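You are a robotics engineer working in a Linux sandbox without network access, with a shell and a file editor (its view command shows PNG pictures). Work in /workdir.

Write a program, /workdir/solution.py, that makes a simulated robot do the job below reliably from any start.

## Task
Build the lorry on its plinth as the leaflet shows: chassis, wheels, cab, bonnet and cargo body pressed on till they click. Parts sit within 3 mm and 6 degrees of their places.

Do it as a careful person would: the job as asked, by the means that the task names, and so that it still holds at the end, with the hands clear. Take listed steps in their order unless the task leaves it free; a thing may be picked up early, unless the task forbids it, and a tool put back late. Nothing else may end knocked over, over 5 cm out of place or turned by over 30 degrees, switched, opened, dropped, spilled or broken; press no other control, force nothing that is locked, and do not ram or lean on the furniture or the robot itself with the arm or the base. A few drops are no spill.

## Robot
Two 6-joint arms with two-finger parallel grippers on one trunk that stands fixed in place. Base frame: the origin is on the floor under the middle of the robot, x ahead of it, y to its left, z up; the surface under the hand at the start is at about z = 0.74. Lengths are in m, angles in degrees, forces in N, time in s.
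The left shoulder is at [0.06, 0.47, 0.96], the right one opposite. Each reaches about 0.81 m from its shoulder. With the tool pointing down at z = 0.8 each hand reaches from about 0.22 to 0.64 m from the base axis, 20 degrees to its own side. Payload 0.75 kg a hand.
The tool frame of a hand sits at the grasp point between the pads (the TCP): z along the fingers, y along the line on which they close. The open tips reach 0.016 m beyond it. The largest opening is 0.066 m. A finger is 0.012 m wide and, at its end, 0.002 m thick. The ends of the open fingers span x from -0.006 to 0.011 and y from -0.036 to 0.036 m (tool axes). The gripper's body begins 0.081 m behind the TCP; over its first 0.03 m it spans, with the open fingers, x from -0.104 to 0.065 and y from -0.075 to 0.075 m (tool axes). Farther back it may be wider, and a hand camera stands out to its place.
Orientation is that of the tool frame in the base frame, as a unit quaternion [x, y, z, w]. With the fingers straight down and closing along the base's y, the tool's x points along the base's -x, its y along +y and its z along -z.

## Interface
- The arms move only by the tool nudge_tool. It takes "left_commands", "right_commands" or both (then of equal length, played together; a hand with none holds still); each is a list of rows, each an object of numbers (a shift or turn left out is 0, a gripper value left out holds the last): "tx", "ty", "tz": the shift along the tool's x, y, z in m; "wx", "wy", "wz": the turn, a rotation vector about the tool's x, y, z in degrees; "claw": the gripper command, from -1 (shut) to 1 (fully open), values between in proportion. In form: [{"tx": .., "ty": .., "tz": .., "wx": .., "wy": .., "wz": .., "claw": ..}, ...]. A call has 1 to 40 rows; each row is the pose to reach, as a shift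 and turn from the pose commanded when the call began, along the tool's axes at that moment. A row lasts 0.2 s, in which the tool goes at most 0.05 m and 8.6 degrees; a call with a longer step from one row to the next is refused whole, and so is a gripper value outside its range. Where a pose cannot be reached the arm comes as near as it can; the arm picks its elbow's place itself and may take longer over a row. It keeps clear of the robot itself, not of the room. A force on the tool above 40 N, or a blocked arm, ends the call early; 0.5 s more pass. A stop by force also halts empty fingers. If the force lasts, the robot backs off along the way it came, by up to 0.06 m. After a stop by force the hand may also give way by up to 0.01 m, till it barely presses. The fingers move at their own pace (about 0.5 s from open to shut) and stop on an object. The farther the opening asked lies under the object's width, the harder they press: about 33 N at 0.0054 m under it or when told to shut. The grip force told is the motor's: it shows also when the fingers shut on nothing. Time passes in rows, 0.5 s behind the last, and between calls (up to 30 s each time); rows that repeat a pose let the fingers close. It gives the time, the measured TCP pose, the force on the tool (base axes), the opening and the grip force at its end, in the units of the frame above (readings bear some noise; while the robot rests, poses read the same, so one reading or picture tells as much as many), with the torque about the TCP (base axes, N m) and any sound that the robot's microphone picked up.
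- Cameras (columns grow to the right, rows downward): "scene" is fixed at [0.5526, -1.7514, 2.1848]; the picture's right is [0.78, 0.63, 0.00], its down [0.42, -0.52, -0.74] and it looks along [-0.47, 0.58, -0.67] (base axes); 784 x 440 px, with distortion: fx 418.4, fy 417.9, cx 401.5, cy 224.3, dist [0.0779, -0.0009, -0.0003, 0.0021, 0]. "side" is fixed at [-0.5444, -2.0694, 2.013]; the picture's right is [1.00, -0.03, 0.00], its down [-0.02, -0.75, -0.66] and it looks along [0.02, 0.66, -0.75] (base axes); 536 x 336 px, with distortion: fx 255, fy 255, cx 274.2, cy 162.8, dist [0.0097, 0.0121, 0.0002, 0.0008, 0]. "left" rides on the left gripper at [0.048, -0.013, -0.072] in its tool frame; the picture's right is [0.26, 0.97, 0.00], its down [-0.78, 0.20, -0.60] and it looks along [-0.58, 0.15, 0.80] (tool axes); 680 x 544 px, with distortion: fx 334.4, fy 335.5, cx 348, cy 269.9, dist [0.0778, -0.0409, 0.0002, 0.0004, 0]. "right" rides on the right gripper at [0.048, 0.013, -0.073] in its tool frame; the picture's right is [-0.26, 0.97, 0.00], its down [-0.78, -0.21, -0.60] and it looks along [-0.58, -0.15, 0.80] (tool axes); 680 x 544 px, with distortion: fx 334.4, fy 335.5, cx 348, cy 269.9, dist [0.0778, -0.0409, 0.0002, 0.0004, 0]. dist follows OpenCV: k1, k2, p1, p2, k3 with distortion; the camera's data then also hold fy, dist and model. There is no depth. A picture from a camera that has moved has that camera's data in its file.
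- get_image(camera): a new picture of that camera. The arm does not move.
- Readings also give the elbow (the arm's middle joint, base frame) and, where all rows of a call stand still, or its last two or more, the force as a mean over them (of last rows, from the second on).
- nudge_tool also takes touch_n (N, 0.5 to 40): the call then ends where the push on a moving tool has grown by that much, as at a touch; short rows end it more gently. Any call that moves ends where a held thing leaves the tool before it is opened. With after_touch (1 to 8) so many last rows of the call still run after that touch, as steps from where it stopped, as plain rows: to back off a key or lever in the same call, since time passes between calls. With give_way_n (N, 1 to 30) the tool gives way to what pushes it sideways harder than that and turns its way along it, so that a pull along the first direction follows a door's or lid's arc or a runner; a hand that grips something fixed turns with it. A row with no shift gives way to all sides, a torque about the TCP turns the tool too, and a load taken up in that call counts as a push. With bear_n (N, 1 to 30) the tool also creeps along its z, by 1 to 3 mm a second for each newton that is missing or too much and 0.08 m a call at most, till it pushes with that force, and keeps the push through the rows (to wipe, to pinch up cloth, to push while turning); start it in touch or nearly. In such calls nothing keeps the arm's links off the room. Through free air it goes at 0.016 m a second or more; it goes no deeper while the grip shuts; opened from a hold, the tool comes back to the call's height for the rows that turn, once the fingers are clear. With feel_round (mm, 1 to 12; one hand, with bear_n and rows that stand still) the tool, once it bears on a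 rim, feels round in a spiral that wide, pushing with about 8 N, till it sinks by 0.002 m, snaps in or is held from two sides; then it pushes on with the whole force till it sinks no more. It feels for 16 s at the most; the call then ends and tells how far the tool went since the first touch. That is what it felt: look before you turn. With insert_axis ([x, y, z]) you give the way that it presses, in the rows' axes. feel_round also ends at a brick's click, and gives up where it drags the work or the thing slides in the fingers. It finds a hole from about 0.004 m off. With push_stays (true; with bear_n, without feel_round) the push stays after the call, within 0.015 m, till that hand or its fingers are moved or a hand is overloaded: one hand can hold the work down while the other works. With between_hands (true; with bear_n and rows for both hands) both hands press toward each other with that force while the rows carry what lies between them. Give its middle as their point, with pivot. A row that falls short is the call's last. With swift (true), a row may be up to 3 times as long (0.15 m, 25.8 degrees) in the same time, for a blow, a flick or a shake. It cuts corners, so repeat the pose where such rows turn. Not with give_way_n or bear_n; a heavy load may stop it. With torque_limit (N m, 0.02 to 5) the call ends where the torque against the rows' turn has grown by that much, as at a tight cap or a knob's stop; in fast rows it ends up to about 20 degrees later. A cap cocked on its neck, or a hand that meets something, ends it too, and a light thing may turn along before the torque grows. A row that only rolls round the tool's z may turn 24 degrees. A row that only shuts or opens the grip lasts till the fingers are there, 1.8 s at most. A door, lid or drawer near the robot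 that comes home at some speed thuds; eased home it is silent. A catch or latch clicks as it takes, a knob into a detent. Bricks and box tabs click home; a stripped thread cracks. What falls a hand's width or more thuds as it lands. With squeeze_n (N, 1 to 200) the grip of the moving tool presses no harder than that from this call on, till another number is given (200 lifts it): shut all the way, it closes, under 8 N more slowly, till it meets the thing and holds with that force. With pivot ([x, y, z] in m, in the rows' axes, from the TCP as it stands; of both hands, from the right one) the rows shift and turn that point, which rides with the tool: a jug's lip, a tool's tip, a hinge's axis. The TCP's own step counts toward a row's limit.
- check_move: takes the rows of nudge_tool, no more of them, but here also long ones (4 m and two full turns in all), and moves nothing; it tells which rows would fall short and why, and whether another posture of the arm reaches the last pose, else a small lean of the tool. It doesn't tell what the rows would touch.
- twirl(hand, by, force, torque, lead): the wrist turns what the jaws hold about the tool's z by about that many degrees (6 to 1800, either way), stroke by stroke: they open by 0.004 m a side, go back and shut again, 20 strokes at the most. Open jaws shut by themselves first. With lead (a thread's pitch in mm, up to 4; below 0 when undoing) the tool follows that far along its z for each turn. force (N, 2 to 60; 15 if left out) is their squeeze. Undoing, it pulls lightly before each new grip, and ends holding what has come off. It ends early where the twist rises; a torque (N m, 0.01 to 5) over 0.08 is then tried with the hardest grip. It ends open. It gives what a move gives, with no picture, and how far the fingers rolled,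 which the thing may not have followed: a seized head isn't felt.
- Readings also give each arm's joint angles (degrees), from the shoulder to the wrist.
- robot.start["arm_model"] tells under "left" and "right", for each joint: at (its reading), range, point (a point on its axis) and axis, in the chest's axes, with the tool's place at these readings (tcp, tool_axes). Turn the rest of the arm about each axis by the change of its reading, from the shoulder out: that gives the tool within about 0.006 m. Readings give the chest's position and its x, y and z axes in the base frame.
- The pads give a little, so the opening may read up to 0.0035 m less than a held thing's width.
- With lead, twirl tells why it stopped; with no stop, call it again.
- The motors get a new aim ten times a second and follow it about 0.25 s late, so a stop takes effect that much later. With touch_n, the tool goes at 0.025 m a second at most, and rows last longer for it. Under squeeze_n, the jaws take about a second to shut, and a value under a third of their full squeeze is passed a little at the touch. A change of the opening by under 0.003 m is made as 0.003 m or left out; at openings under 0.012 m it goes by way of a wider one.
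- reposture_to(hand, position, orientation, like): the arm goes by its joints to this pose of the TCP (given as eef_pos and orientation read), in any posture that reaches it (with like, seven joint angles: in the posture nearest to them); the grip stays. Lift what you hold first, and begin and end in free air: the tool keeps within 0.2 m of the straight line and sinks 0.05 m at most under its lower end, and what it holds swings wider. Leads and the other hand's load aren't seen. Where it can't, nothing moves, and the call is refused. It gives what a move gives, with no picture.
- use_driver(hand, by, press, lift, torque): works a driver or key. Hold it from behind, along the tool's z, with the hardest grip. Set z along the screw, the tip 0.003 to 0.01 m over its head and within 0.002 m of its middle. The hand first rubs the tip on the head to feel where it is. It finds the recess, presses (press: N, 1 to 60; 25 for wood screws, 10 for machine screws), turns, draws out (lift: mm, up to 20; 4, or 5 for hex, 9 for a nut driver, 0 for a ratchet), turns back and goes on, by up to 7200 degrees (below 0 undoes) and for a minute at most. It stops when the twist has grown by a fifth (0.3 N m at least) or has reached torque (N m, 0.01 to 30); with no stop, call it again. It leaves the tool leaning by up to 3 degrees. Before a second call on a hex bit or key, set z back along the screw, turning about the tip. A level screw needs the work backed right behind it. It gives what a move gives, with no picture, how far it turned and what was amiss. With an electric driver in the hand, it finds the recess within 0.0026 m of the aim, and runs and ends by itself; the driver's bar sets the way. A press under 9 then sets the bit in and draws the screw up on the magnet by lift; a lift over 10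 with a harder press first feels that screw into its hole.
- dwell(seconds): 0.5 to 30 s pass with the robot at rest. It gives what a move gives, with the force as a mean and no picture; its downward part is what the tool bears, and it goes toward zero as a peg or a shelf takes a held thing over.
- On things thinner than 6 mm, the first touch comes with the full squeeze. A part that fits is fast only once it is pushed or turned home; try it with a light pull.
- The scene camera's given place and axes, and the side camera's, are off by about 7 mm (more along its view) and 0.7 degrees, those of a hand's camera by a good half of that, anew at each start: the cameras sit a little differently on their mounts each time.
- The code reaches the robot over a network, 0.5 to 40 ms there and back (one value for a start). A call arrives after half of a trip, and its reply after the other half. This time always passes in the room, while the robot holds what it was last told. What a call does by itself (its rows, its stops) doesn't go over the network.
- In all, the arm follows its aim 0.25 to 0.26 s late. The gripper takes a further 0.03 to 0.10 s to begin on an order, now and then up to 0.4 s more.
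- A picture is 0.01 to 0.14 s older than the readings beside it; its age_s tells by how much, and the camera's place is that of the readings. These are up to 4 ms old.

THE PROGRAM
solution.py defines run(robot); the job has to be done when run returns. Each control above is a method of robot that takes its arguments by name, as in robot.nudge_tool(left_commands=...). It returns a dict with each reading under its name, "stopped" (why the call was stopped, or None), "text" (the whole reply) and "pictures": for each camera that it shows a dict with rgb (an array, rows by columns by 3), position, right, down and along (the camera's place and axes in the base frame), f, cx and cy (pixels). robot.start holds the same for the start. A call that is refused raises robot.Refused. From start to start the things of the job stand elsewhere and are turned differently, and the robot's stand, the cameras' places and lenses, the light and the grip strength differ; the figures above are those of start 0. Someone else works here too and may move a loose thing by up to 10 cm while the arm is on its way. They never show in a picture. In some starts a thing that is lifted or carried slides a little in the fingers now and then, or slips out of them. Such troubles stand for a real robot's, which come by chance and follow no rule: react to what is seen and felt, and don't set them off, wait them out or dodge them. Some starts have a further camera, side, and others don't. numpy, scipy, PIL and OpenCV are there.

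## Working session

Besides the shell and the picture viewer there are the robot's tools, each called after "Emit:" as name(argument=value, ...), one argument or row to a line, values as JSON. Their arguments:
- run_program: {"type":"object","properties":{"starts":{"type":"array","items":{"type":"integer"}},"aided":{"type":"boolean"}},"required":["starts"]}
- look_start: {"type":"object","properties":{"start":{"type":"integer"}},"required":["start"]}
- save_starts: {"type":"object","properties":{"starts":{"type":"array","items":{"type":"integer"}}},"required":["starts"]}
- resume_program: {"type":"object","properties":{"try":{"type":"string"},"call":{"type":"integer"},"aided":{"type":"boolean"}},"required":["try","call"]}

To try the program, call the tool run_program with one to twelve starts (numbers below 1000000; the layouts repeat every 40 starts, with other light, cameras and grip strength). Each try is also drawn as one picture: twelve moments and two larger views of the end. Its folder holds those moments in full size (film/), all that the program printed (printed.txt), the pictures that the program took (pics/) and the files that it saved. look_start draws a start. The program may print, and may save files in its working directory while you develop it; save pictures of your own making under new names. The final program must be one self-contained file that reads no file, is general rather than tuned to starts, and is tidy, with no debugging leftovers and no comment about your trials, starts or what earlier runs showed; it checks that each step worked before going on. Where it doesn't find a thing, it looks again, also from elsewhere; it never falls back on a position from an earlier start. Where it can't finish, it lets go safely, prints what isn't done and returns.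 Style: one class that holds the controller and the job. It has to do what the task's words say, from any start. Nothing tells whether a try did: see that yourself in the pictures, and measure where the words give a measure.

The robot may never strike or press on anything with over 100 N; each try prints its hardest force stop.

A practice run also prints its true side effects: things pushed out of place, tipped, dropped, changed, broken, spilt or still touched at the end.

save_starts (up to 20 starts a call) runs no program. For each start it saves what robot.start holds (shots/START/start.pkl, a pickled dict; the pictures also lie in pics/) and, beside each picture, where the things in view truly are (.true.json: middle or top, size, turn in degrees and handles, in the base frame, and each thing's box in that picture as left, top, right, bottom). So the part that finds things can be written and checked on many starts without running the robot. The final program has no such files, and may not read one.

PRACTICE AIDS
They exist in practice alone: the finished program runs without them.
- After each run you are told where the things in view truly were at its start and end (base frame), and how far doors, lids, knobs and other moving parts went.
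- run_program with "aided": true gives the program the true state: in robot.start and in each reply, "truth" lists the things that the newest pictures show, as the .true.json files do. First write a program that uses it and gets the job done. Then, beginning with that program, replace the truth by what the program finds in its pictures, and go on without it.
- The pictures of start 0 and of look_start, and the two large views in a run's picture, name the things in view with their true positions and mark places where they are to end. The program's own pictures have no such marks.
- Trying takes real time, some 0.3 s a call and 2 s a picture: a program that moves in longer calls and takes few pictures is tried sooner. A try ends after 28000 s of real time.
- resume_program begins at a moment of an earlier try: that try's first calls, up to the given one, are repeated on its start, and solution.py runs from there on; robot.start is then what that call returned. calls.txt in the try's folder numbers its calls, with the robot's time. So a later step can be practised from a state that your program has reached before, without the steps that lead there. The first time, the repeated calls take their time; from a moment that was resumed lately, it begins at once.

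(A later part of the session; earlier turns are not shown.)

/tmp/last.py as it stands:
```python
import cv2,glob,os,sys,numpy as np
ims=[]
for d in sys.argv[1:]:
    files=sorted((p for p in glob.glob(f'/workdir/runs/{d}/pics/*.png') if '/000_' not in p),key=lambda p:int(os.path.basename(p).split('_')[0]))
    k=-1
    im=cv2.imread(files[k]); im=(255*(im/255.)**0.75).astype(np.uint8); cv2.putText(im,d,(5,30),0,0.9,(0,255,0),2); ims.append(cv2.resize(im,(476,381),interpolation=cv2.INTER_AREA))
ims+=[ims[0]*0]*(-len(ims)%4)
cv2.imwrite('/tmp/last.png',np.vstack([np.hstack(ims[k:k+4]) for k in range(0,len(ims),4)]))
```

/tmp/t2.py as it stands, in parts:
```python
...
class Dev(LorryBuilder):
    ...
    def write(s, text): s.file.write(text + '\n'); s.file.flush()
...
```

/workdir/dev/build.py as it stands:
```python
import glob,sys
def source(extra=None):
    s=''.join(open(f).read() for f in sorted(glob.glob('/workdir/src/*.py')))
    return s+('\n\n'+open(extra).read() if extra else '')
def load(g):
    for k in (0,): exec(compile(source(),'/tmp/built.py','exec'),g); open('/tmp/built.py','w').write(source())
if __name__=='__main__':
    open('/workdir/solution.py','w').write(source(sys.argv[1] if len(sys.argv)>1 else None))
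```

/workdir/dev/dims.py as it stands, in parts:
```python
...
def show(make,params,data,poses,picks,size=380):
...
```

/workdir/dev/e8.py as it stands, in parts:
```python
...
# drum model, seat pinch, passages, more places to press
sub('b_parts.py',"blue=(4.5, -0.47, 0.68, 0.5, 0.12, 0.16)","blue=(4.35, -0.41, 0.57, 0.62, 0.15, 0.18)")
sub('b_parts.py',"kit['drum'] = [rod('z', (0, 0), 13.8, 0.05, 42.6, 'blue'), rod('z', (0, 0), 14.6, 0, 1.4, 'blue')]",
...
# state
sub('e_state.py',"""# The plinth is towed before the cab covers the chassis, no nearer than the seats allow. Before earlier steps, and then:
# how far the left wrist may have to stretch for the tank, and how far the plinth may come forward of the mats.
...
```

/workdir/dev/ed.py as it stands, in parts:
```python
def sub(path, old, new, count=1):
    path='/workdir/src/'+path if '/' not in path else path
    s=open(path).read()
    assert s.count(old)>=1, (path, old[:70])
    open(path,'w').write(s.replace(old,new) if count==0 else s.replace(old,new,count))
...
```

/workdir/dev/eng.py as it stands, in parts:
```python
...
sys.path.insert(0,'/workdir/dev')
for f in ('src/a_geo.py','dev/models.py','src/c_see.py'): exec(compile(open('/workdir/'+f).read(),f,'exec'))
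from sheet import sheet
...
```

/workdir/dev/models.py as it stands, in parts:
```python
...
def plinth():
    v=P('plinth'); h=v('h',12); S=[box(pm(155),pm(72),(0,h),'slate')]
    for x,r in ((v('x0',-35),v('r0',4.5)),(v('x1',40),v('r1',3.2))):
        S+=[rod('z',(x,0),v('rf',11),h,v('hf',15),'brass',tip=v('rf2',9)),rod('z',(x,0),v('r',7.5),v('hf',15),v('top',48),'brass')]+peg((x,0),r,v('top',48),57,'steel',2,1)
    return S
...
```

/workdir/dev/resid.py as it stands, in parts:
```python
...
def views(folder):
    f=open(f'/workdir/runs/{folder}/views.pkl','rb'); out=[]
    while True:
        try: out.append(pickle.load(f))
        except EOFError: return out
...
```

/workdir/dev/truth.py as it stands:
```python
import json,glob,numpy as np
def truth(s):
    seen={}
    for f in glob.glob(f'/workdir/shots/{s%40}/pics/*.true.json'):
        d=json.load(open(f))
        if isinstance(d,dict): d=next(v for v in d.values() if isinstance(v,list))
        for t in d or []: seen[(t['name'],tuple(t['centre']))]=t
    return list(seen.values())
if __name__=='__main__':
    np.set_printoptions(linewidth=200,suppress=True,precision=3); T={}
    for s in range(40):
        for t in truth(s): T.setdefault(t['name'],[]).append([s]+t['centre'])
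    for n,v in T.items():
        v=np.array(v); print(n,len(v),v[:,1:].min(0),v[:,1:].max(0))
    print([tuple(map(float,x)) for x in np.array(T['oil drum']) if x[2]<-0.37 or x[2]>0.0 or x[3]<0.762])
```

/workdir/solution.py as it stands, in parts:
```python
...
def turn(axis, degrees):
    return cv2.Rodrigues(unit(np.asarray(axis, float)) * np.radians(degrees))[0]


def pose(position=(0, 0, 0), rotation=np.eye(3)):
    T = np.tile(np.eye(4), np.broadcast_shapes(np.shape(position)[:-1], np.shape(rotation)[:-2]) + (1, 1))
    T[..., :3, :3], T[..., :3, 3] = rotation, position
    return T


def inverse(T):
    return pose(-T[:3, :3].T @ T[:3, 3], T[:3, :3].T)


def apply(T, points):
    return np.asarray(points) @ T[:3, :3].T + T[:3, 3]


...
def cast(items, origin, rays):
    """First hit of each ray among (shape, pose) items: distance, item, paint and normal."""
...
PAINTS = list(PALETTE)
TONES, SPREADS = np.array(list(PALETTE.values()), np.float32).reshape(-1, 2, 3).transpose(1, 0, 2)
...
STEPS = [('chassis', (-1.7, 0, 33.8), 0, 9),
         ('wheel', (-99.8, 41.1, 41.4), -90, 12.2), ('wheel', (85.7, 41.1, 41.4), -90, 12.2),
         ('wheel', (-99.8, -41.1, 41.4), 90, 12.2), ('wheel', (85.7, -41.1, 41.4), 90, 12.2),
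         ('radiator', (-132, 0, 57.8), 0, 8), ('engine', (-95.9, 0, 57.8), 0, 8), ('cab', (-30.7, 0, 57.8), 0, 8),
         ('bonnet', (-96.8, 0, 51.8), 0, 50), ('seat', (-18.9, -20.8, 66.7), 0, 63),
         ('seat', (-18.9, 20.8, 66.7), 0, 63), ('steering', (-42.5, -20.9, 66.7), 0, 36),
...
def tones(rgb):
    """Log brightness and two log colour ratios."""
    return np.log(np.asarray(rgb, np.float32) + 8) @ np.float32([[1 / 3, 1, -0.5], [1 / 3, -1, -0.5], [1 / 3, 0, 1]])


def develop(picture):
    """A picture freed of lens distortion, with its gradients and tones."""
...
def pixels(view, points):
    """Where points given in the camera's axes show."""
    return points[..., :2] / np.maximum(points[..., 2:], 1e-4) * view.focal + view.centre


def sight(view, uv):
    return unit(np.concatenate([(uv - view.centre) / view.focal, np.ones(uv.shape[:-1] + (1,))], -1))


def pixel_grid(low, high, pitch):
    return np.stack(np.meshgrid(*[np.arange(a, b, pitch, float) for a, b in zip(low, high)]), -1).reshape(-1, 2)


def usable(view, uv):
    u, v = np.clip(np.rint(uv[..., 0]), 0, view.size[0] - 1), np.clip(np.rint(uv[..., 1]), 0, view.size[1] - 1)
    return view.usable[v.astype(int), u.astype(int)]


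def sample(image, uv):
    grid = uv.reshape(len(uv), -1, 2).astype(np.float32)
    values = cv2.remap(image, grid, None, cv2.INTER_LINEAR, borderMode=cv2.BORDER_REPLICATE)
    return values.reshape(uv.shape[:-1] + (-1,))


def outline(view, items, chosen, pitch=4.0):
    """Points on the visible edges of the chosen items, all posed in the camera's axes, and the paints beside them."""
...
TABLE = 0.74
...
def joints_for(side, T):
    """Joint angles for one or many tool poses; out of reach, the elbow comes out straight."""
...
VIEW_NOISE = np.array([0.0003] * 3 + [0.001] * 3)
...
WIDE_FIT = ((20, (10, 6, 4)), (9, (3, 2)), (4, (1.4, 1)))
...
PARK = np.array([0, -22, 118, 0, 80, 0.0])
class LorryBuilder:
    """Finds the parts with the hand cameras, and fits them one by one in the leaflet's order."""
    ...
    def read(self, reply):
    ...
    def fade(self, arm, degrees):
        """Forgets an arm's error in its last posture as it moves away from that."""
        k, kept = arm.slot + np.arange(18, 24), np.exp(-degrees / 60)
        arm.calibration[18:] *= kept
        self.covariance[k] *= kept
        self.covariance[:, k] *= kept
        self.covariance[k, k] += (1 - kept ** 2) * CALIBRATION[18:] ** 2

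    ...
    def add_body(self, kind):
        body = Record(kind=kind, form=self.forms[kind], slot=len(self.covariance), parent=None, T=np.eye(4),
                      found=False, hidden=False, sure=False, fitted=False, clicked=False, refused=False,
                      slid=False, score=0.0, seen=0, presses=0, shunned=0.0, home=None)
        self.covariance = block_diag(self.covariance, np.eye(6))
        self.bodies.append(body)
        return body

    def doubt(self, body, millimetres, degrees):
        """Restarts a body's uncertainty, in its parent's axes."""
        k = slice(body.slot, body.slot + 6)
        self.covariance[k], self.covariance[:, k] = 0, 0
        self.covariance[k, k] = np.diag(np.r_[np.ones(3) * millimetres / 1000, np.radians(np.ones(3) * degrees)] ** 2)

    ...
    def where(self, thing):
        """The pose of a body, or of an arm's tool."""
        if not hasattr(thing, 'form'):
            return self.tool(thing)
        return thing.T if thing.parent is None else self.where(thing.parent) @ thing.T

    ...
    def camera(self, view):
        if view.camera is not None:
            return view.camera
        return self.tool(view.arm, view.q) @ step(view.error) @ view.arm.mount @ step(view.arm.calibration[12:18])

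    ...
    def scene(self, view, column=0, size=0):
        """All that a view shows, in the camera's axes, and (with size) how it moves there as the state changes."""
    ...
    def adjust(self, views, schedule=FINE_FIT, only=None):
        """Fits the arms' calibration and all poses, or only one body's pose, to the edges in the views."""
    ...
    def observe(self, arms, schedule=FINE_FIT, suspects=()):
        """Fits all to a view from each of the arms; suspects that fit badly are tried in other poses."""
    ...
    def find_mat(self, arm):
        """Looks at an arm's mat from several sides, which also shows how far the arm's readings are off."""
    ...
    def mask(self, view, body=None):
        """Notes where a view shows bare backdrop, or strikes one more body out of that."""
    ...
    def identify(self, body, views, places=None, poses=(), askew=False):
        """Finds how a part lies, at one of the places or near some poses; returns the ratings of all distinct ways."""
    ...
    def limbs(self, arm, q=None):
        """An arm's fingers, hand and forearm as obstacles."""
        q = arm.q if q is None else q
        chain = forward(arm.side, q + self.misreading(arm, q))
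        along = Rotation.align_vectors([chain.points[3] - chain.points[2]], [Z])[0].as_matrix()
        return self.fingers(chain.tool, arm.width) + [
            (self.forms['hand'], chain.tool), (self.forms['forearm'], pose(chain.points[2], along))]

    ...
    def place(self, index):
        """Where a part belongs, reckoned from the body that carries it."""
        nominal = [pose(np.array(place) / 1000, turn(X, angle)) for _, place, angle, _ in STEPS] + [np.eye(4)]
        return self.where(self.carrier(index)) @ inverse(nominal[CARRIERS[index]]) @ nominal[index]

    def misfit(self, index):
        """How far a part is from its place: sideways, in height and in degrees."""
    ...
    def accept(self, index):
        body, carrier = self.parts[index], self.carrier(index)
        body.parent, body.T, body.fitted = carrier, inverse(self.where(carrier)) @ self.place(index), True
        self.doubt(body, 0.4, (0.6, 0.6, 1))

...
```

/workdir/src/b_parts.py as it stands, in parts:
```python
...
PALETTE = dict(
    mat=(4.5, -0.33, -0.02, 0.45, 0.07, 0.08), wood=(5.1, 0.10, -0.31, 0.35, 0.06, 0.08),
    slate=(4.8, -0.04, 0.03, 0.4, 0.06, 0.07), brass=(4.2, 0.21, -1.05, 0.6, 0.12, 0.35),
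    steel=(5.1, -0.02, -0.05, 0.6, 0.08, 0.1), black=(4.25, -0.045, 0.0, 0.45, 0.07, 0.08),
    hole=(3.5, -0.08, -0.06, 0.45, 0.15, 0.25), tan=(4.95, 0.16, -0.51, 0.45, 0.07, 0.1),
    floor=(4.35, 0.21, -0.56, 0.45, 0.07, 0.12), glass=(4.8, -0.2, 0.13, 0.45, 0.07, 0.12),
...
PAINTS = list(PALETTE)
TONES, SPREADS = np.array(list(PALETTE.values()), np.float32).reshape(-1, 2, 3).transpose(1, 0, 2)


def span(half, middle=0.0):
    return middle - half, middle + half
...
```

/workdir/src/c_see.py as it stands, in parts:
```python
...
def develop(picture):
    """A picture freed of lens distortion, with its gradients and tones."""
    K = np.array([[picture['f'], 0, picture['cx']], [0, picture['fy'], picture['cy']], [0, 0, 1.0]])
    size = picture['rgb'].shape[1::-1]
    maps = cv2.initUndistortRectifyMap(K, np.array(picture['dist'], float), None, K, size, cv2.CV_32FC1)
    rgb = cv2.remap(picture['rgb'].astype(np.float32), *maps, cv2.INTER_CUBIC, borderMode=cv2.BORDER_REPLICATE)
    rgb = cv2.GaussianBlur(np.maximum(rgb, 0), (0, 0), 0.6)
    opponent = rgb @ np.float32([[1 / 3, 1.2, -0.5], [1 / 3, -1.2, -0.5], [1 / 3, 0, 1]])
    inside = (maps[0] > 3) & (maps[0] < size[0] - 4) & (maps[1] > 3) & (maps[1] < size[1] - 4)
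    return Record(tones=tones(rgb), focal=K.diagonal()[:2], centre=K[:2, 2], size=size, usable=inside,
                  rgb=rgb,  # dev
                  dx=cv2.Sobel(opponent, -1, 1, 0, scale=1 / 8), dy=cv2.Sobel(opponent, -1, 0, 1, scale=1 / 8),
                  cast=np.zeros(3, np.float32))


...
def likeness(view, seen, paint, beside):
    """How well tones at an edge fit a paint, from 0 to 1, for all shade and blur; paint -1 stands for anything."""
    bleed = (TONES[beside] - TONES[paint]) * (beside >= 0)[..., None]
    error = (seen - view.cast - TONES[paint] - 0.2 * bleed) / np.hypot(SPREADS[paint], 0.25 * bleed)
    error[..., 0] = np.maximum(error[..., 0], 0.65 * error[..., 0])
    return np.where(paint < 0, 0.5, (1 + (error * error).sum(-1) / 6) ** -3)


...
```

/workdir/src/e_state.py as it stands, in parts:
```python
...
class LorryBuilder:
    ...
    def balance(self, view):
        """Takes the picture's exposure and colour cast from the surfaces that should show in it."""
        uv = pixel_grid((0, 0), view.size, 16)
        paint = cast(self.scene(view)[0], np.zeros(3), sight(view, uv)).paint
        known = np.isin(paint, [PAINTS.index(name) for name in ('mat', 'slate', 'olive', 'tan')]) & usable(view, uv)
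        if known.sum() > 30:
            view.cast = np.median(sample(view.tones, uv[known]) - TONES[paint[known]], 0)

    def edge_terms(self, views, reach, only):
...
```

```bash
cd /workdir && cat dev/replay.py | head -50; cat > /tmp/off100.py <<'EOF'
import sys, json, pickle, time
exec(open(sys.argv[1]).read())
np.set_printoptions(precision=2, suppress=True, linewidth=200)
class R: start = pickle.load(open('/workdir/shots/20/start.pkl','rb')) if __import__('os').path.exists('/workdir/shots/20/start.pkl') else pickle.load(open('/workdir/shots/11/start.pkl','rb'))
b = LorryBuilder(R())
def view(n, opening=0.066):
    p = json.load(open(f'/workdir/runs/046_start100/pics/{n}_left.json')); p['rgb'] = cv2.imread(f'/workdir/runs/046_start100/pics/{n}_left.png')[..., ::-1].copy()
    v = develop(p); arm = b.left
    Rm = np.c_[p['right'], p['down'], p['along']]; u, _, w = np.linalg.svd(Rm)
    q = joints_for(1, pose(p['position'], u @ w) @ inverse(arm.mount))
    v.arm, v.q, v.opening, v.other = arm, q, opening, b.limbs(b.right, PARK)
    v.error, v.noise, v.camera = np.zeros(6), VIEW_NOISE, None
    fingers = np.median(v.tones[-100:-40, np.r_[10:60, -60:-10]], (0, 1))
    v.cast[1:] = (fingers - TONES[PAINTS.index('finger')])[1:]; v.rgb = p['rgb']
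    return v
import glob, os
nums = sorted(int(os.path.basename(p).split('_')[0]) for p in glob.glob('/workdir/runs/046_start100/pics/*_left.png'))[1:]
queue = list(nums[:6])
b.look = lambda arms: [view(queue.pop(0))]
b.face = lambda *a: True; b.park = lambda a: None; b.free_arm = lambda s: b.left
b.find_mat(b.left); print('mat', b.mats[0].score, np.degrees(b.left.calibration[:6]))
b.plinth = b.add_body('plinth'); b.parts = [b.add_body(k) for k, *_ in STEPS]; b.plinth.found = True
b.plinth.T = pose((0.45, 0.08, TABLE))
for i in range(11): b.parts[i].found = True; b.accept(i)
best = None
v0 = [view(n) for n in (1385, 1388, 1392)]
for x in np.arange(0.43, 0.50, 0.015):
  for y in (0.06, 0.075, 0.09):
    b.plinth.T = pose((x, y, TABLE), turn(Z, 3)); b.doubt(b.plinth, (15, 15, 0.1), (0.02, 0.02, 5)); b.adjust(v0[:2], WIDE_FIT, only=b.plinth)
    if best is None or b.plinth.score > best[0]: best = b.plinth.score, b.plinth.T
b.plinth.T = best[1]; print(best[0], best[1][:3, 3])
b.doubt(b.plinth, (5, 5, 0.1), (0.02, 0.02, 2))
queue += [1385, 1388, 1392, 1348, 1351, 1356, 1410, 1413, 1416]
while queue:
    b.fade(b.left, 100); b.observe([b.left], WIDE_FIT); print('plinth %.2f' % b.plinth.score, ['%.2f/%d' % (b.parts[i].score, b.parts[i].seen) for i in (7, 9, 10)])
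seat = b.parts[10]
for group in ((1324, 1327, 1330), (1338, 1341, 1344), (1348, 1351, 1356), (1410, 1413, 1416)):
    b.accept(10); b.doubt(seat, 3, 5); queue += group
    while queue:
        b.fade(b.left, 100); v, = b.observe([b.left], WIDE_FIT); print('  confirm', ['%.2f/%d' % (b.parts[i].score, b.parts[i].seen) for i in (7, 9, 10)], np.array(b.misfit(10)) * [1e3, 1e3, 1], v.cast)
    b.accept(10); seat.hidden = True; queue += group; views = []
    while queue:
        b.fade(b.left, 100); views += b.observe([b.left], WIDE_FIT); b.mask(views[-1])
    seat.hidden = False
    f, = b.identify(seat, views, poses=[b.place(10)]); print(group, 'c%.0f s%.2f n%d r%.0f' % (f.colours, f.score, f.seen, f.rating), np.array(b.misfit(10)) * [1e3, 1e3, 1])
    f, = b.identify(seat, views, poses=[b.place(10)], askew=True); print(group, 'askew c%.0f s%.2f n%d r%.0f' % (f.colours, f.score, f.seen, f.rating), np.array(b.misfit(10)) * [1e3, 1e3, 1])
if len(sys.argv) > 2: exec(open(sys.argv[2]).read())
EOF
time OMP_NUM_THREADS=1 python3 /tmp/off100.py solution.py
```

```text
"""offline: rebuild the survey state from a run's raw.pkl"""
import pickle,glob,os,sys,time
sys.path.insert(0,'/workdir/dev')
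import build; build.load(globals())
from truth import truth
np.set_printoptions(precision=2,suppress=True,linewidth=200)
RUNS={int(d.split('start')[1]):d for d in sorted(glob.glob('/workdir/runs/009_start*')+glob.glob('/workdir/runs/01[0-3]_start*')) if os.path.exists(d+'/raw.pkl')}
def replay(start,folder=None):
    raw=pickle.load(open((folder or RUNS[start])+'/raw.pkl','rb'))
    class R:
        start=raw[0][2]
        def get_image(s,camera):
            c,p,r=raw.pop(0); assert c==camera; b.read(r); return {'pictures':{c:p}}
    b=LorryBuilder(R()); b.face=lambda *a,**k:None; b.park=lambda *a,**k:None
    return b,b.survey()
def overlay(b,view,scale=1,only=None,crop=None):
    items,owners=b.scene(view)
    im=cv2.resize(np.clip(view.rgb,0,255).astype(np.uint8),None,fx=scale,fy=scale,interpolation=cv2.INTER_CUBIC)
    ch=[i for i,o in enumerate(owners) if o is not None and (only is None or any(o is x for x in only))]
    if ch:
        e=outline(view,items,ch,2.0)
        for u,v in (e.uv+.5)*scale-.5: cv2.circle(im,(int(round(u)),int(round(v))),0,(255,0,255),-1)
    return im
def sheet(ims,cols,name):
    h=max(i.shape[0] for i in ims); w=max(i.shape[1] for i in ims)
    ims=[cv2.copyMakeBorder(i,0,h-i.shape[0],0,w-i.shape[1],0) for i in ims]
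    ims+= [np.zeros_like(ims[0])]*(-len(ims)%cols)
    cv2.imwrite(name,np.vstack([np.hstack(ims[k:k+cols]) for k in range(0,len(ims),cols)])[...,::-1])
def crop(b,view,body,size=300,dots=True,pad=1.25):
    P=apply(inverse(b.camera(view))@b.where(body),np.vstack(body.form.corners)); uv=pixels(view,P); c=(uv.min(0)+uv.max(0))/2; h=np.ptp(uv,axis=0).max()/2*pad+4
    k=size/(2*h); M=np.array([[k,0,-k*(c[0]-h)],[0,k,-k*(c[1]-h)]]); im=cv2.warpAffine(view.rgb,M,(size,size),flags=cv2.INTER_CUBIC)
    im=(255*np.clip(im/255,0,1)**0.7).astype(np.uint8); items,owners=b.scene(view)
    if dots:
        e=outline(view,items,[i for i,o in enumerate(owners) if o is body],max(1.0,5/k))
        for u,v in e.uv@M[:,:2].T+M[:,2]: cv2.circle(im,(int(round(u)),int(round(v))),1,(255,0,255),-1)
    return im
def state(s):
    """survey state with the parts found (cached)"""
    f=f'/workdir/dev/cache/state{s}.pkl'; os.makedirs('/workdir/dev/cache',exist_ok=True)
    if not os.path.exists(f):
        b,views=replay(s); b.parts=[b.add_body(k) for k,*_ in STEPS]
        for p,T in zip(b.parts,pickle.load(open(f'/tmp/found{s}.pkl','rb'))): p.T,p.found=T,True
        pickle.dump(dict(T=[x.T for x in b.bodies],cal=[a.calibration for a in b.arms],reply=b.reply),open(f,'wb'))
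    d=pickle.load(open(f,'rb'))
    class R: start=d['reply']
    b=LorryBuilder(R())
    for k,T in zip(['left mat','right mat','plinth']+[x[0] for x in STEPS],d['T']): x=b.add_body(k); x.T,x.found=T,True
    b.mats,b.plinth,b.parts=b.bodies[:2],b.bodies[2],b.bodies[3:]
    for a,c in zip(b.arms,d['cal']): a.calibration=np.r_[c,np.zeros(24-len(c))]
    for _,T in b.furniture: T[:2,3]=b.mats[0].T[:2,3]Traceback (most recent call last):
  File "/tmp/off100.py", line 21, in <module>
    b.find_mat(b.left); print('mat', b.mats[0].score, np.degrees(b.left.calibration[:6]))
    ~~~~~~~~~~^^^^^^^^
  File "<string>", line 1083, in find_mat
  File "/tmp/off100.py", line 19, in <lambda>
    b.look = lambda arms: [view(queue.pop(0))]
                           ~~~~^^^^^^^^^^^^^^
  File "/tmp/off100.py", line 7, in view
    p = json.load(open(f'/workdir/runs/046_start100/pics/{n}_left.json')); p['rgb'] = cv2.imread(f'/workdir/runs/046_start100/pics/{n}_left.png')[..., ::-1].copy()
                  ~~~~^^^^^^^^^^^^^^^^^^^^^^^^^^^^^^^^^^^^^^^^^^^^^^^^^^
FileNotFoundError: [Errno 2] No such file or directory: '/workdir/runs/046_start100/pics/7_left.json'

real	0m4.171s
user	0m4.013s
sys	0m0.120s
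```

```bash
cd /workdir && python3 /tmp/last.py 046_start96 046_start97 046_start98 046_start99 046_start101 046_start102 046_start103; grep -h -E "(seat|steering): result" runs/04[0-5]*/log.txt | awk '{print $3, $(NF-2)}' | sort -k2 -n | awk '{a[$1]=a[$1]" "$2} END{for(k in a) print k, a[k]}'
```

```text
steering:  0.35 0.38 0.38 0.38 0.39 0.39 0.40 0.40 0.40 0.41 0.41 0.41 0.44 0.45
seat:  0.48 0.49 0.49 0.49 0.51 0.51 0.52 0.53 0.53 0.54 0.54 0.54 0.55 0.55 0.55 0.56 0.56 0.56 0.56 0.58 0.58 0.63
```

View /tmp/last.png

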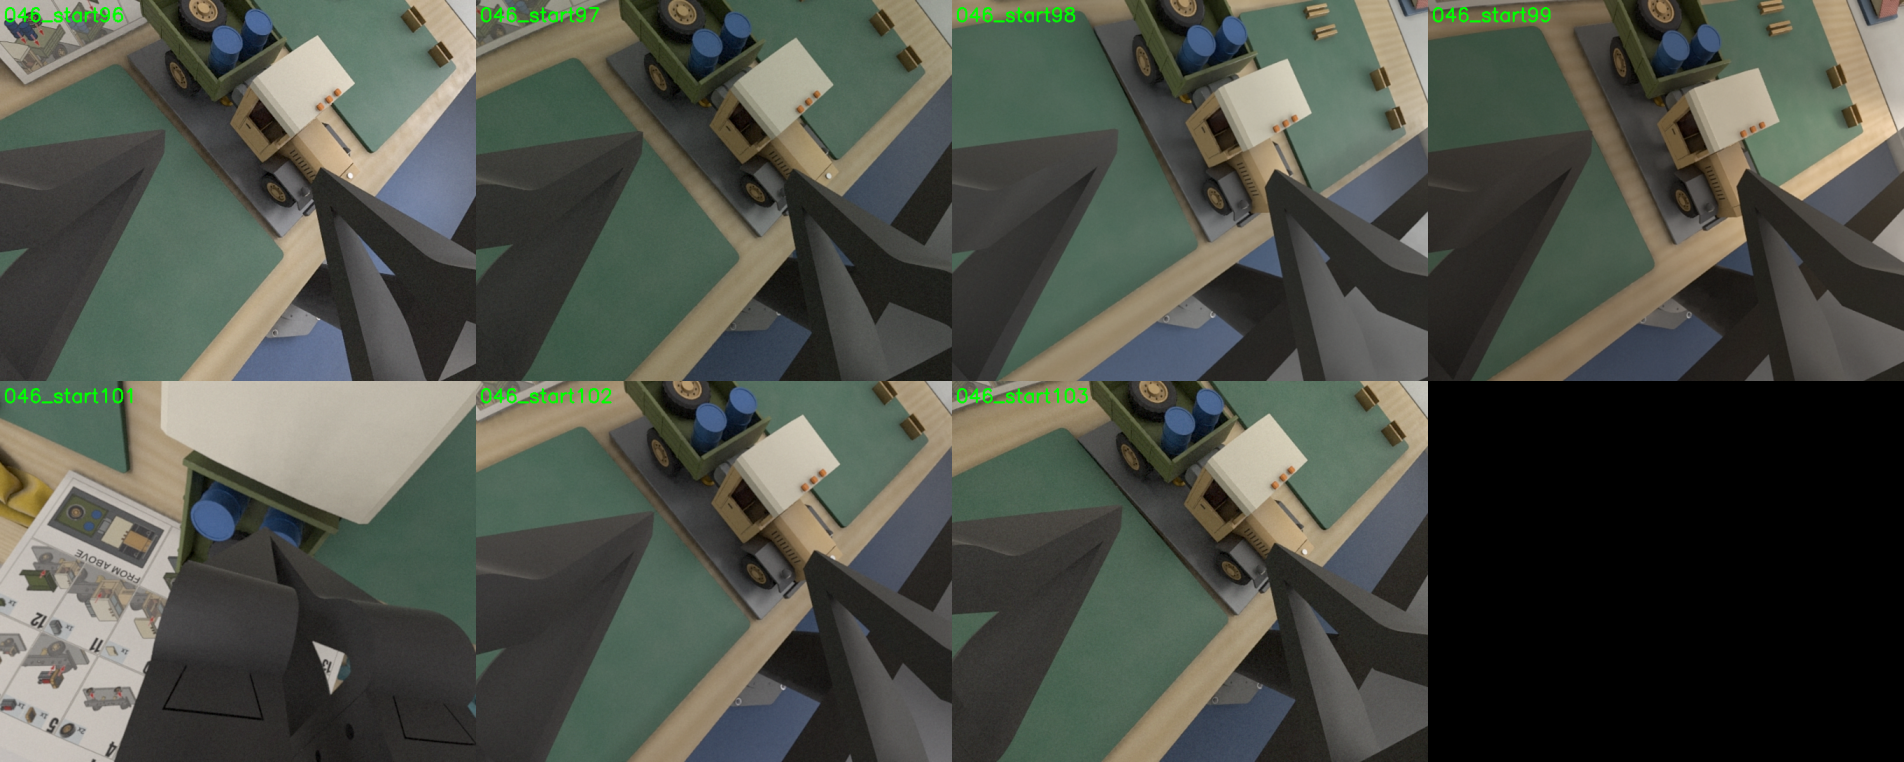

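```bash
cd /workdir && sed -i 's/pics\/{n}_left/pics\/{n:03d}_left/g' /tmp/off100.py && cat > /tmp/ovl.py <<'EOF'
ims = []
b.accept(10)
for n in (1324, 1338, 1341, 1344):
    queue.append(n); b.fade(b.left, 100); v, = b.observe([b.left], WIDE_FIT)
    body = b.parts[7]
    P = apply(inverse(b.camera(v)) @ b.where(body), np.vstack(body.form.corners)); uv = pixels(v, P); c = (uv.min(0) + uv.max(0)) / 2; h = np.ptp(uv, axis=0).max() / 2 * 1.1; size = 480
    k = size / (2 * h); M = np.array([[k, 0, -k * (c[0] - h)], [0, k, -k * (c[1] - h)]])
    rgb = np.clip(np.exp(v.tones @ np.linalg.inv(np.float32([[1 / 3, 1, -0.5], [1 / 3, -1, -0.5], [1 / 3, 0, 1]]))) - 8, 0, 255)
    im = cv2.warpAffine(rgb, M, (size, size), flags=cv2.INTER_CUBIC); im = (255 * np.clip(im / 255, 0, 1) ** 0.7).astype(np.uint8); items, owners = b.scene(v)
    e = outline(v, items, [i for i, o in enumerate(owners) if any(o is b.parts[j] for j in (7, 9, 10))], 2.0)
    for u, w in e.uv @ M[:, :2].T + M[:, 2]: cv2.circle(im, (int(round(u)), int(round(w))), 1, (0, 255, 255), -1)
    ims.append(im)
cv2.imwrite('/tmp/ov.png', np.hstack(ims)[..., ::-1])
EOF
time OMP_NUM_THREADS=1 python3 /tmp/off100.py solution.py /tmp/ovl.py
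```

```text
mat 0.5594198845035403 [-0.09  0.05  0.12 -0.14  2.2  -4.83]
0.1895853541358537 [0.42 0.08 0.74]
plinth 0.43 ['0.33/733', '0.19/136', '0.21/136']
plinth 0.50 ['0.45/709', '0.32/124', '0.30/92']
plinth 0.40 ['0.31/718', '0.25/121', '0.19/123']
plinth 0.42 ['0.33/930', '0.19/178', '0.21/158']
plinth 0.52 ['0.47/910', '0.32/162', '0.28/117']
plinth 0.45 ['0.39/890', '0.32/102', '0.18/129']
plinth 0.41 ['0.34/1018', '0.18/178', '0.23/197']
plinth 0.52 ['0.46/930', '0.29/156', '0.27/130']
plinth 0.46 ['0.39/997', '0.32/167', '0.25/183']
  confirm ['0.36/1074', '0.20/203', '0.21/187'] [0.43 0.16 0.55] [-0.57  0.04 -0.09]
  confirm ['0.46/1004', '0.33/174', '0.32/147'] [ 0.68 -0.29  1.6 ] [-0.47  0.06 -0.09]
  confirm ['0.38/1129', '0.21/221', '0.16/182'] [ 0.68 -0.32  1.63] [-0.22  0.07 -0.14]
(1324, 1327, 1330) c-331 s0.21 n521 r-45 [ 0.63 -0.18  1.81]
(1324, 1327, 1330) askew c-329 s0.19 n541 r-60 [ 0.6  -0.28  1.11]
  confirm ['0.37/1216', '0.24/183', '0.21/241'] [0.77 0.14 2.79] [-0.43  0.04 -0.1 ]
  confirm ['0.41/1257', '0.30/210', '0.18/243'] [ 0.74 -0.06  3.12] [-0.55  0.07 -0.1 ]
  confirm ['0.34/825', '0.15/110', '0.14/126'] [ 0.75 -0.04  3.12] [-0.37  0.05 -0.12]
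(1338, 1341, 1344) c-397 s0.21 n593 r-52 [ 0.41 -0.3   1.91]
(1338, 1341, 1344) askew c-384 s0.19 n596 r-62 [ 0.32 -0.2   0.79]
  confirm ['0.33/931', '0.19/177', '0.20/161'] [0.4  0.2  0.19] [-0.52  0.03 -0.09]
  confirm ['0.47/907', '0.33/163', '0.33/109'] [ 0.86 -0.33  1.74] [-0.49  0.06 -0.1 ]
  confirm ['0.40/863', '0.30/101', '0.21/104'] [ 0.85 -0.3   1.75] [-0.43  0.07 -0.13]
(1348, 1351, 1356) c-279 s0.22 n430 r-33 [ 0.84 -0.22  1.46]
(1348, 1351, 1356) askew c-282 s0.22 n418 r-31 [ 0.81 -0.37  1.41]
  confirm ['0.34/1022', '0.18/179', '0.23/203'] [0.44 0.28 1.54] [-0.4   0.04 -0.09]
  confirm ['0.46/927', '0.29/155', '0.28/128'] [ 0.64 -0.34  2.  ] [-0.38  0.06 -0.09]
  confirm ['0.39/976', '0.32/166', '0.24/168'] [ 0.62 -0.32  1.89] [-0.08  0.06 -0.15]
(1410, 1413, 1416) c-222 s0.24 n500 r-31 [ 0.59 -0.34  1.79]
(1410, 1413, 1416) askew c-226 s0.25 n497 r-26 [ 0.61 -0.42  1.78]
real	0m32.290s
user	0m32.229s
sys	0m0.396s
```

View /tmp/ov.png

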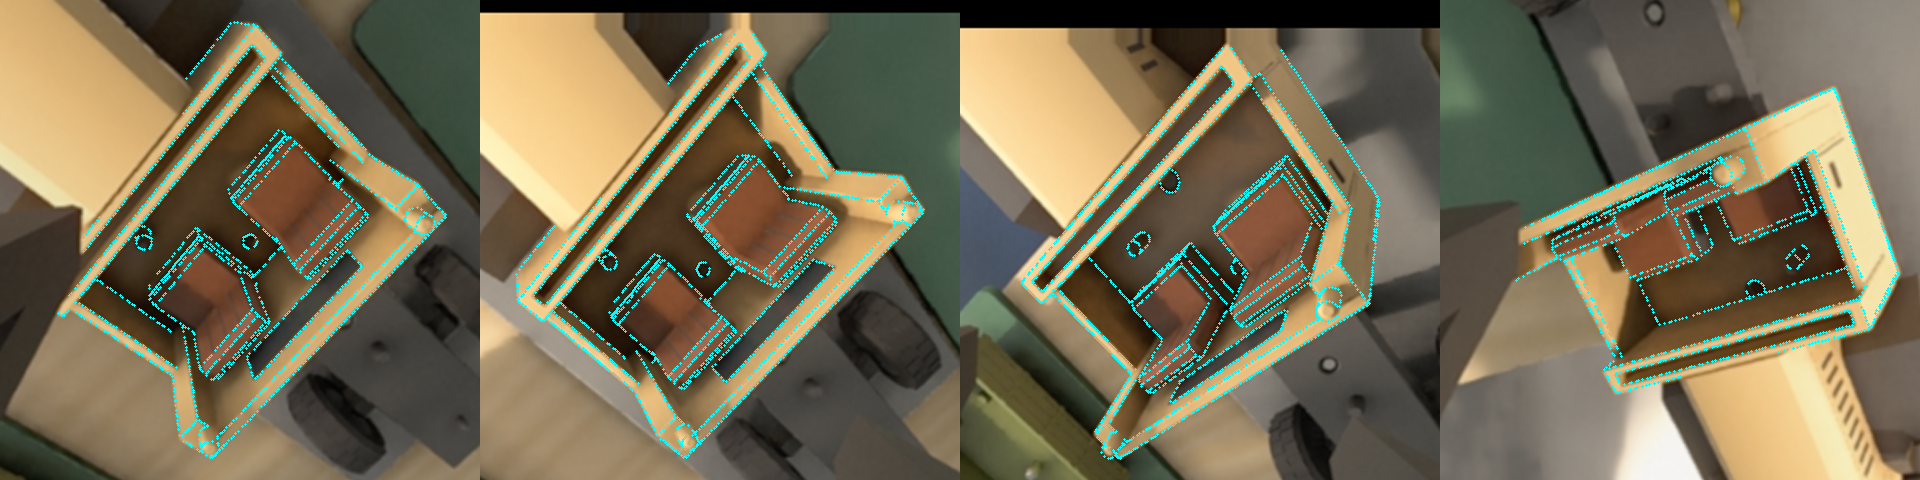

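```bash
cd /workdir && python3 - <<'EOF'
s=open('/tmp/off100.py').read()
i=s.index("seat = b.parts[10]")
open('/tmp/off100b.py','w').write(s[:i].replace("print('plinth %.2f'","('plinth %.2f'")+"seat = b.parts[10]\nexec(open(sys.argv[2]).read())\n")
EOF
cat > /tmp/res.py <<'EOF'
for n in (1324, 1327, 1330, 1338):
    queue.append(n); b.fade(b.left, 100); v, = b.observe([b.left], WIDE_FIT)
    uv = pixel_grid((0, 0), v.size, 3); paint = cast(b.scene(v)[0], np.zeros(3), sight(v, uv)).paint
    print(n, v.cast)
    for name in ('mat', 'slate', 'tan', 'floor', 'leather', 'black', 'tyre'):
        k = (paint == PAINTS.index(name)) & usable(v, uv)
        if k.sum() < 10: continue
        e = sample(v.tones, uv[k][:30000]) - TONES[PAINTS.index(name)] - v.cast; o = np.argsort(e[:, 0]); parts = np.array_split(o, 4)
        print('  %8s' % name, k.sum(), *[np.median(e[p], 0) for p in parts])
EOF
time OMP_NUM_THREADS=1 python3 /tmp/off100b.py solution.py /tmp/res.py
```

```text
mat 0.5594198845035403 [-0.09  0.05  0.12 -0.14  2.2  -4.83]
0.1895853541358537 [0.42 0.08 0.74]
1324 [-0.57  0.04 -0.09]
       mat 6575 [-0.11 -0.02  0.  ] [-0.04 -0.03  0.01] [ 0.   -0.03  0.01] [ 0.13 -0.02 -0.02]
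     slate 1020 [-0.51  0.03 -0.04] [-0.41  0.02 -0.02] [-0.33  0.02 -0.02] [ 0.11  0.07 -0.08]
       tan 3470 [-0.07  0.08 -0.05] [ 0.53  0.09 -0.1 ] [ 0.66  0.07 -0.06] [0.79 0.01 0.04]
     floor 718 [-0.72  0.22 -0.14] [-0.4   0.14 -0.11] [-0.24  0.12 -0.08] [ 0.05  0.11 -0.18]
   leather 599 [-0.24  0.11 -0.13] [ 0.1   0.2  -0.23] [ 0.25  0.25 -0.31] [ 0.36  0.19 -0.19]
     black 2043 [-0.56  0.15 -0.17] [-0.07  0.06 -0.02] [ 0.14  0.05 -0.01] [ 0.69  0.12 -0.08]
      tyre 331 [-0.62  0.04 -0.02] [-0.05  0.05 -0.04] [ 0.16  0.07 -0.06] [ 0.33  0.07 -0.03]
1327 [-0.47  0.06 -0.09]
       mat 5185 [-0.05 -0.03  0.01] [-0.   -0.03  0.02] [ 0.02 -0.01  0.02] [ 0.13 -0.02 -0.01]
     slate 2444 [-0.73  0.01 -0.05] [-0.39  0.01 -0.04] [-0.22  0.01 -0.02] [ 0.27  0.06 -0.1 ]
       tan 2958 [-0.62  0.07 -0.05] [-0.09  0.03 -0.  ] [ 0.59  0.05 -0.04] [0.78 0.01 0.04]
     floor 495 [-0.42  0.09  0.01] [-0.02  0.02  0.18] [ 0.14 -0.03  0.25] [0.27 0.   0.2 ]
   leather 463 [-0.38  0.2  -0.29] [ 0.14  0.08 -0.1 ] [ 0.37  0.16 -0.15] [ 0.45  0.15 -0.14]
     black 1367 [-0.66  0.19 -0.3 ] [ 0.01  0.05 -0.05] [ 0.22  0.03 -0.01] [ 0.43  0.05 -0.04]
      tyre 412 [-0.89  0.02 -0.01] [-0.29  0.02 -0.05] [-0.02  0.04 -0.05] [ 0.32  0.06 -0.07]
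1330 [-0.22  0.07 -0.14]
       mat 4554 [-0.26 -0.04  0.06] [-0.17 -0.03  0.06] [-0.03 -0.04  0.02] [ 0.17 -0.03 -0.01]
     slate 2425 [-0.47  0.02 -0.  ] [ 0.05  0.05 -0.04] [ 0.17  0.05 -0.03] [ 0.29  0.06 -0.04]
       tan 2136 [-0.78  0.16 -0.16] [ 0.26  0.06 -0.04] [ 0.43  0.04 -0.  ] [ 0.59 -0.1   0.19]
     floor 664 [-1.05  0.19 -0.05] [-0.79  0.12 -0.05] [-0.57  0.09 -0.  ] [-0.37  0.17 -0.2 ]
   leather 526 [-0.85  0.1  -0.14] [-0.15  0.17 -0.21] [ 0.03  0.22 -0.25] [ 0.19  0.18 -0.18]
     black 1348 [-0.6   0.06 -0.03] [-0.16  0.03  0.04] [0.04 0.05 0.01] [ 0.16  0.07 -0.01]
      tyre 148 [-1.    0.04 -0.  ] [-0.38  0.06 -0.02] [-0.06  0.06 -0.03] [ 0.03  0.06 -0.03]
1338 [-0.43  0.04 -0.1 ]
       mat 4951 [-0.13 -0.02  0.01] [-0.07 -0.03  0.02] [-0.03 -0.02  0.02] [ 0.11 -0.01 -0.02]
     slate 1034 [-0.46  0.03 -0.03] [ 0.04  0.06 -0.05] [ 0.45  0.07 -0.08] [ 0.5   0.08 -0.09]
       tan 2789 [-0.31  0.11 -0.07] [ 0.46  0.09 -0.1 ] [ 0.61  0.06 -0.06] [0.75 0.   0.04]
     floor 833 [-0.89  0.22 -0.12] [-0.64  0.15 -0.12] [-0.4   0.14 -0.07] [-0.02  0.13 -0.21]
   leather 683 [-0.34  0.15 -0.17] [ 0.09  0.22 -0.3 ] [ 0.19  0.25 -0.34] [ 0.35  0.19 -0.19]
     black 1718 [-0.17  0.1  -0.09] [ 0.1   0.06 -0.02] [ 0.49  0.17 -0.15] [ 0.64  0.11 -0.07]
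      tyre 397 [-0.49  0.06 -0.04] [-0.12  0.05 -0.02] [ 0.09  0.07 -0.05] [ 0.3   0.07 -0.03]
real	0m19.475s
user	0m19.339s
sys	0m0.288s
```

```bash
cd /workdir && cat > dev/e47.py <<'EOF'
from ed import *
sub('b_parts.py', '''TONES, SPREADS = np.array(list(PALETTE.values()), np.float32).reshape(-1, 2, 3).transpose(1, 0, 2)
''', '''TONES, SPREADS = np.array(list(PALETTE.values()), np.float32).reshape(-1, 2, 3).transpose(1, 0, 2)
# The way in which tones change in the light that the cab's walls throw back.
WARM = np.float32([0, 0.66, -0.75])
''')
sub('c_see.py', "cast=np.zeros(3, np.float32))", "cast=np.zeros(3, np.float32), warmth=0.0)")
sub('c_see.py', '''    error = (seen - view.cast - TONES[paint] - 0.2 * bleed) / np.hypot(SPREADS[paint], 0.25 * bleed)
''', '''    error = seen - view.cast - TONES[paint] - 0.2 * bleed
    error = (error - WARM * np.clip(error @ WARM, 0, view.warmth)[..., None]) / np.hypot(SPREADS[paint], 0.25 * bleed)
''')
sub('e_state.py', '''        """Takes the picture's exposure and colour cast from the surfaces that should show in it."""
''', '''        """Takes a picture's exposure, its colour cast and the warmth in the cab from the surfaces that should show."""
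''')
sub('e_state.py', '''        known = np.isin(paint, [PAINTS.index(name) for name in ('mat', 'slate', 'olive', 'tan')]) & usable(view, uv)
        if known.sum() > 30:
            view.cast = np.median(sample(view.tones, uv[known]) - TONES[paint[known]], 0)
''', '''        errors = sample(view.tones, uv) - TONES[paint]
        outside, inside = (errors[np.isin(paint, [PAINTS.index(name) for name in names]) & usable(view, uv)]
                           for names in (('mat', 'slate', 'olive', 'tan'), ('floor', 'leather')))
        if len(outside) > 30:
            view.cast = np.median(outside, 0)
        if len(inside) > 3:
            view.warmth = np.clip(1.3 * np.median((inside - view.cast) @ WARM), 0, 0.3)
''')
EOF
dev/py e47.py && rm dev/e47.py && cat dev/final.py && python3 dev/final.py && awk 'length>120' solution.py; cp solution.py /tmp/new.py; cp dev/bak/final_046.py solution.py; sed -i 's/np.array(b.misfit(10)) \* \[1e3, 1e3, 1\], v.cast)/np.array(b.misfit(10)) * [1e3, 1e3, 1], getattr(v,"warmth",0))/' /tmp/off100.py; cat > /tmp/abs.py <<'EOF'
st = b.parts[11]; b.accept(10)
for group in ((1324, 1327, 1330),):
    queue += group; views = []
    while queue:
        b.fade(b.left, 100); views += b.observe([b.left], WIDE_FIT); b.mask(views[-1])
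    for k in (11, 12):
        f, = b.identify(b.parts[k], views, poses=[b.place(k)]); b.parts[k].found = False; print('absent', k, 'c%.0f s%.2f n%d' % (f.colours, f.score, f.seen))
EOF
OMP_NUM_THREADS=1 python3 /tmp/off100.py /tmp/new.py /tmp/abs.py
```

```text
"""writes the final file: src without the dev lines, plus run()"""
import sys; sys.path.insert(0,'/workdir/dev')
from build import source
s=''.join(l for l in source().splitlines(True) if not l.rstrip().endswith('# dev'))+'\n\ndef run(robot):\n    LorryBuilder(robot).build()\n'
open(sys.argv[1] if len(sys.argv)>1 else '/workdir/solution.py','w').write(s); compile(s,'x','exec')
mat 0.5594198845035403 [-0.09  0.05  0.12 -0.14  2.2  -4.83]
0.1895853541358537 [0.42 0.08 0.74]
plinth 0.63 ['0.60/734', '0.46/136', '0.64/136']
plinth 0.60 ['0.56/709', '0.43/126', '0.45/91']
plinth 0.56 ['0.50/718', '0.50/120', '0.54/123']
plinth 0.61 ['0.57/928', '0.39/177', '0.61/158']
plinth 0.59 ['0.55/913', '0.41/162', '0.39/119']
plinth 0.59 ['0.55/884', '0.48/105', '0.49/120']
plinth 0.61 ['0.60/1016', '0.47/178', '0.61/197']
plinth 0.63 ['0.59/928', '0.43/155', '0.52/130']
plinth 0.58 ['0.55/997', '0.50/167', '0.53/184']
  confirm ['0.60/1059', '0.43/200', '0.60/183'] [ 0.66 -0.18  1.72] 0.28766403
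  confirm ['0.52/1007', '0.37/175', '0.36/149'] [ 0.67 -0.23  1.94] 0.07404228
  confirm ['0.54/1098', '0.39/218', '0.43/206'] [ 0.73 -0.36  1.81] 0.3
(1324, 1327, 1330) c-332 s0.41 n540 r61 [ 0.56 -0.26  1.69]
(1324, 1327, 1330) askew c-340 s0.42 n574 r66 [ 0.78 -0.54  1.84]
  confirm ['0.61/1199', '0.49/183', '0.60/223'] [0.59 0.2  2.74] 0.3
  confirm ['0.52/1240', '0.38/208', '0.37/238'] [ 0.68 -0.18  2.48] 0.14166896
  confirm ['0.53/850', '0.40/104', '0.37/157'] [ 0.7  -0.19  2.33] 0.3
(1338, 1341, 1344) c-411 s0.42 n654 r81 [ 0.6  -0.59  2.1 ]
(1338, 1341, 1344) askew c-409 s0.43 n642 r78 [ 0.6  -0.59  2.3 ]
  confirm ['0.57/929', '0.39/177', '0.61/160'] [0.54 0.79 1.73] 0.3
  confirm ['0.55/932', '0.40/161', '0.39/122'] [0.82 0.04 1.99] 0.123908386
  confirm ['0.55/892', '0.48/105', '0.49/129'] [0.75 0.1  2.27] 0.3
(1348, 1351, 1356) c-274 s0.49 n432 r85 [ 0.68 -0.01  2.46]
(1348, 1351, 1356) askew c-276 s0.49 n434 r81 [0.66 0.08 2.59]
  confirm ['0.61/1017', '0.48/178', '0.63/200'] [0.41 0.82 2.43] 0.3
  confirm ['0.60/927', '0.44/154', '0.54/129'] [ 0.69 -0.02  2.41] 0.277343
  confirm ['0.54/990', '0.50/167', '0.53/178'] [0.61 0.04 2.15] 0.2674339
(1410, 1413, 1416) c-220 s0.56 n515 r135 [ 0.59 -0.16  2.12]
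(1410, 1413, 1416) askew c-223 s0.56 n514 r127 [ 0.59 -0.2   2.08]
absent 11 c-1057 s0.06 n531
absent 12 c-1454 s0.22 n688
```

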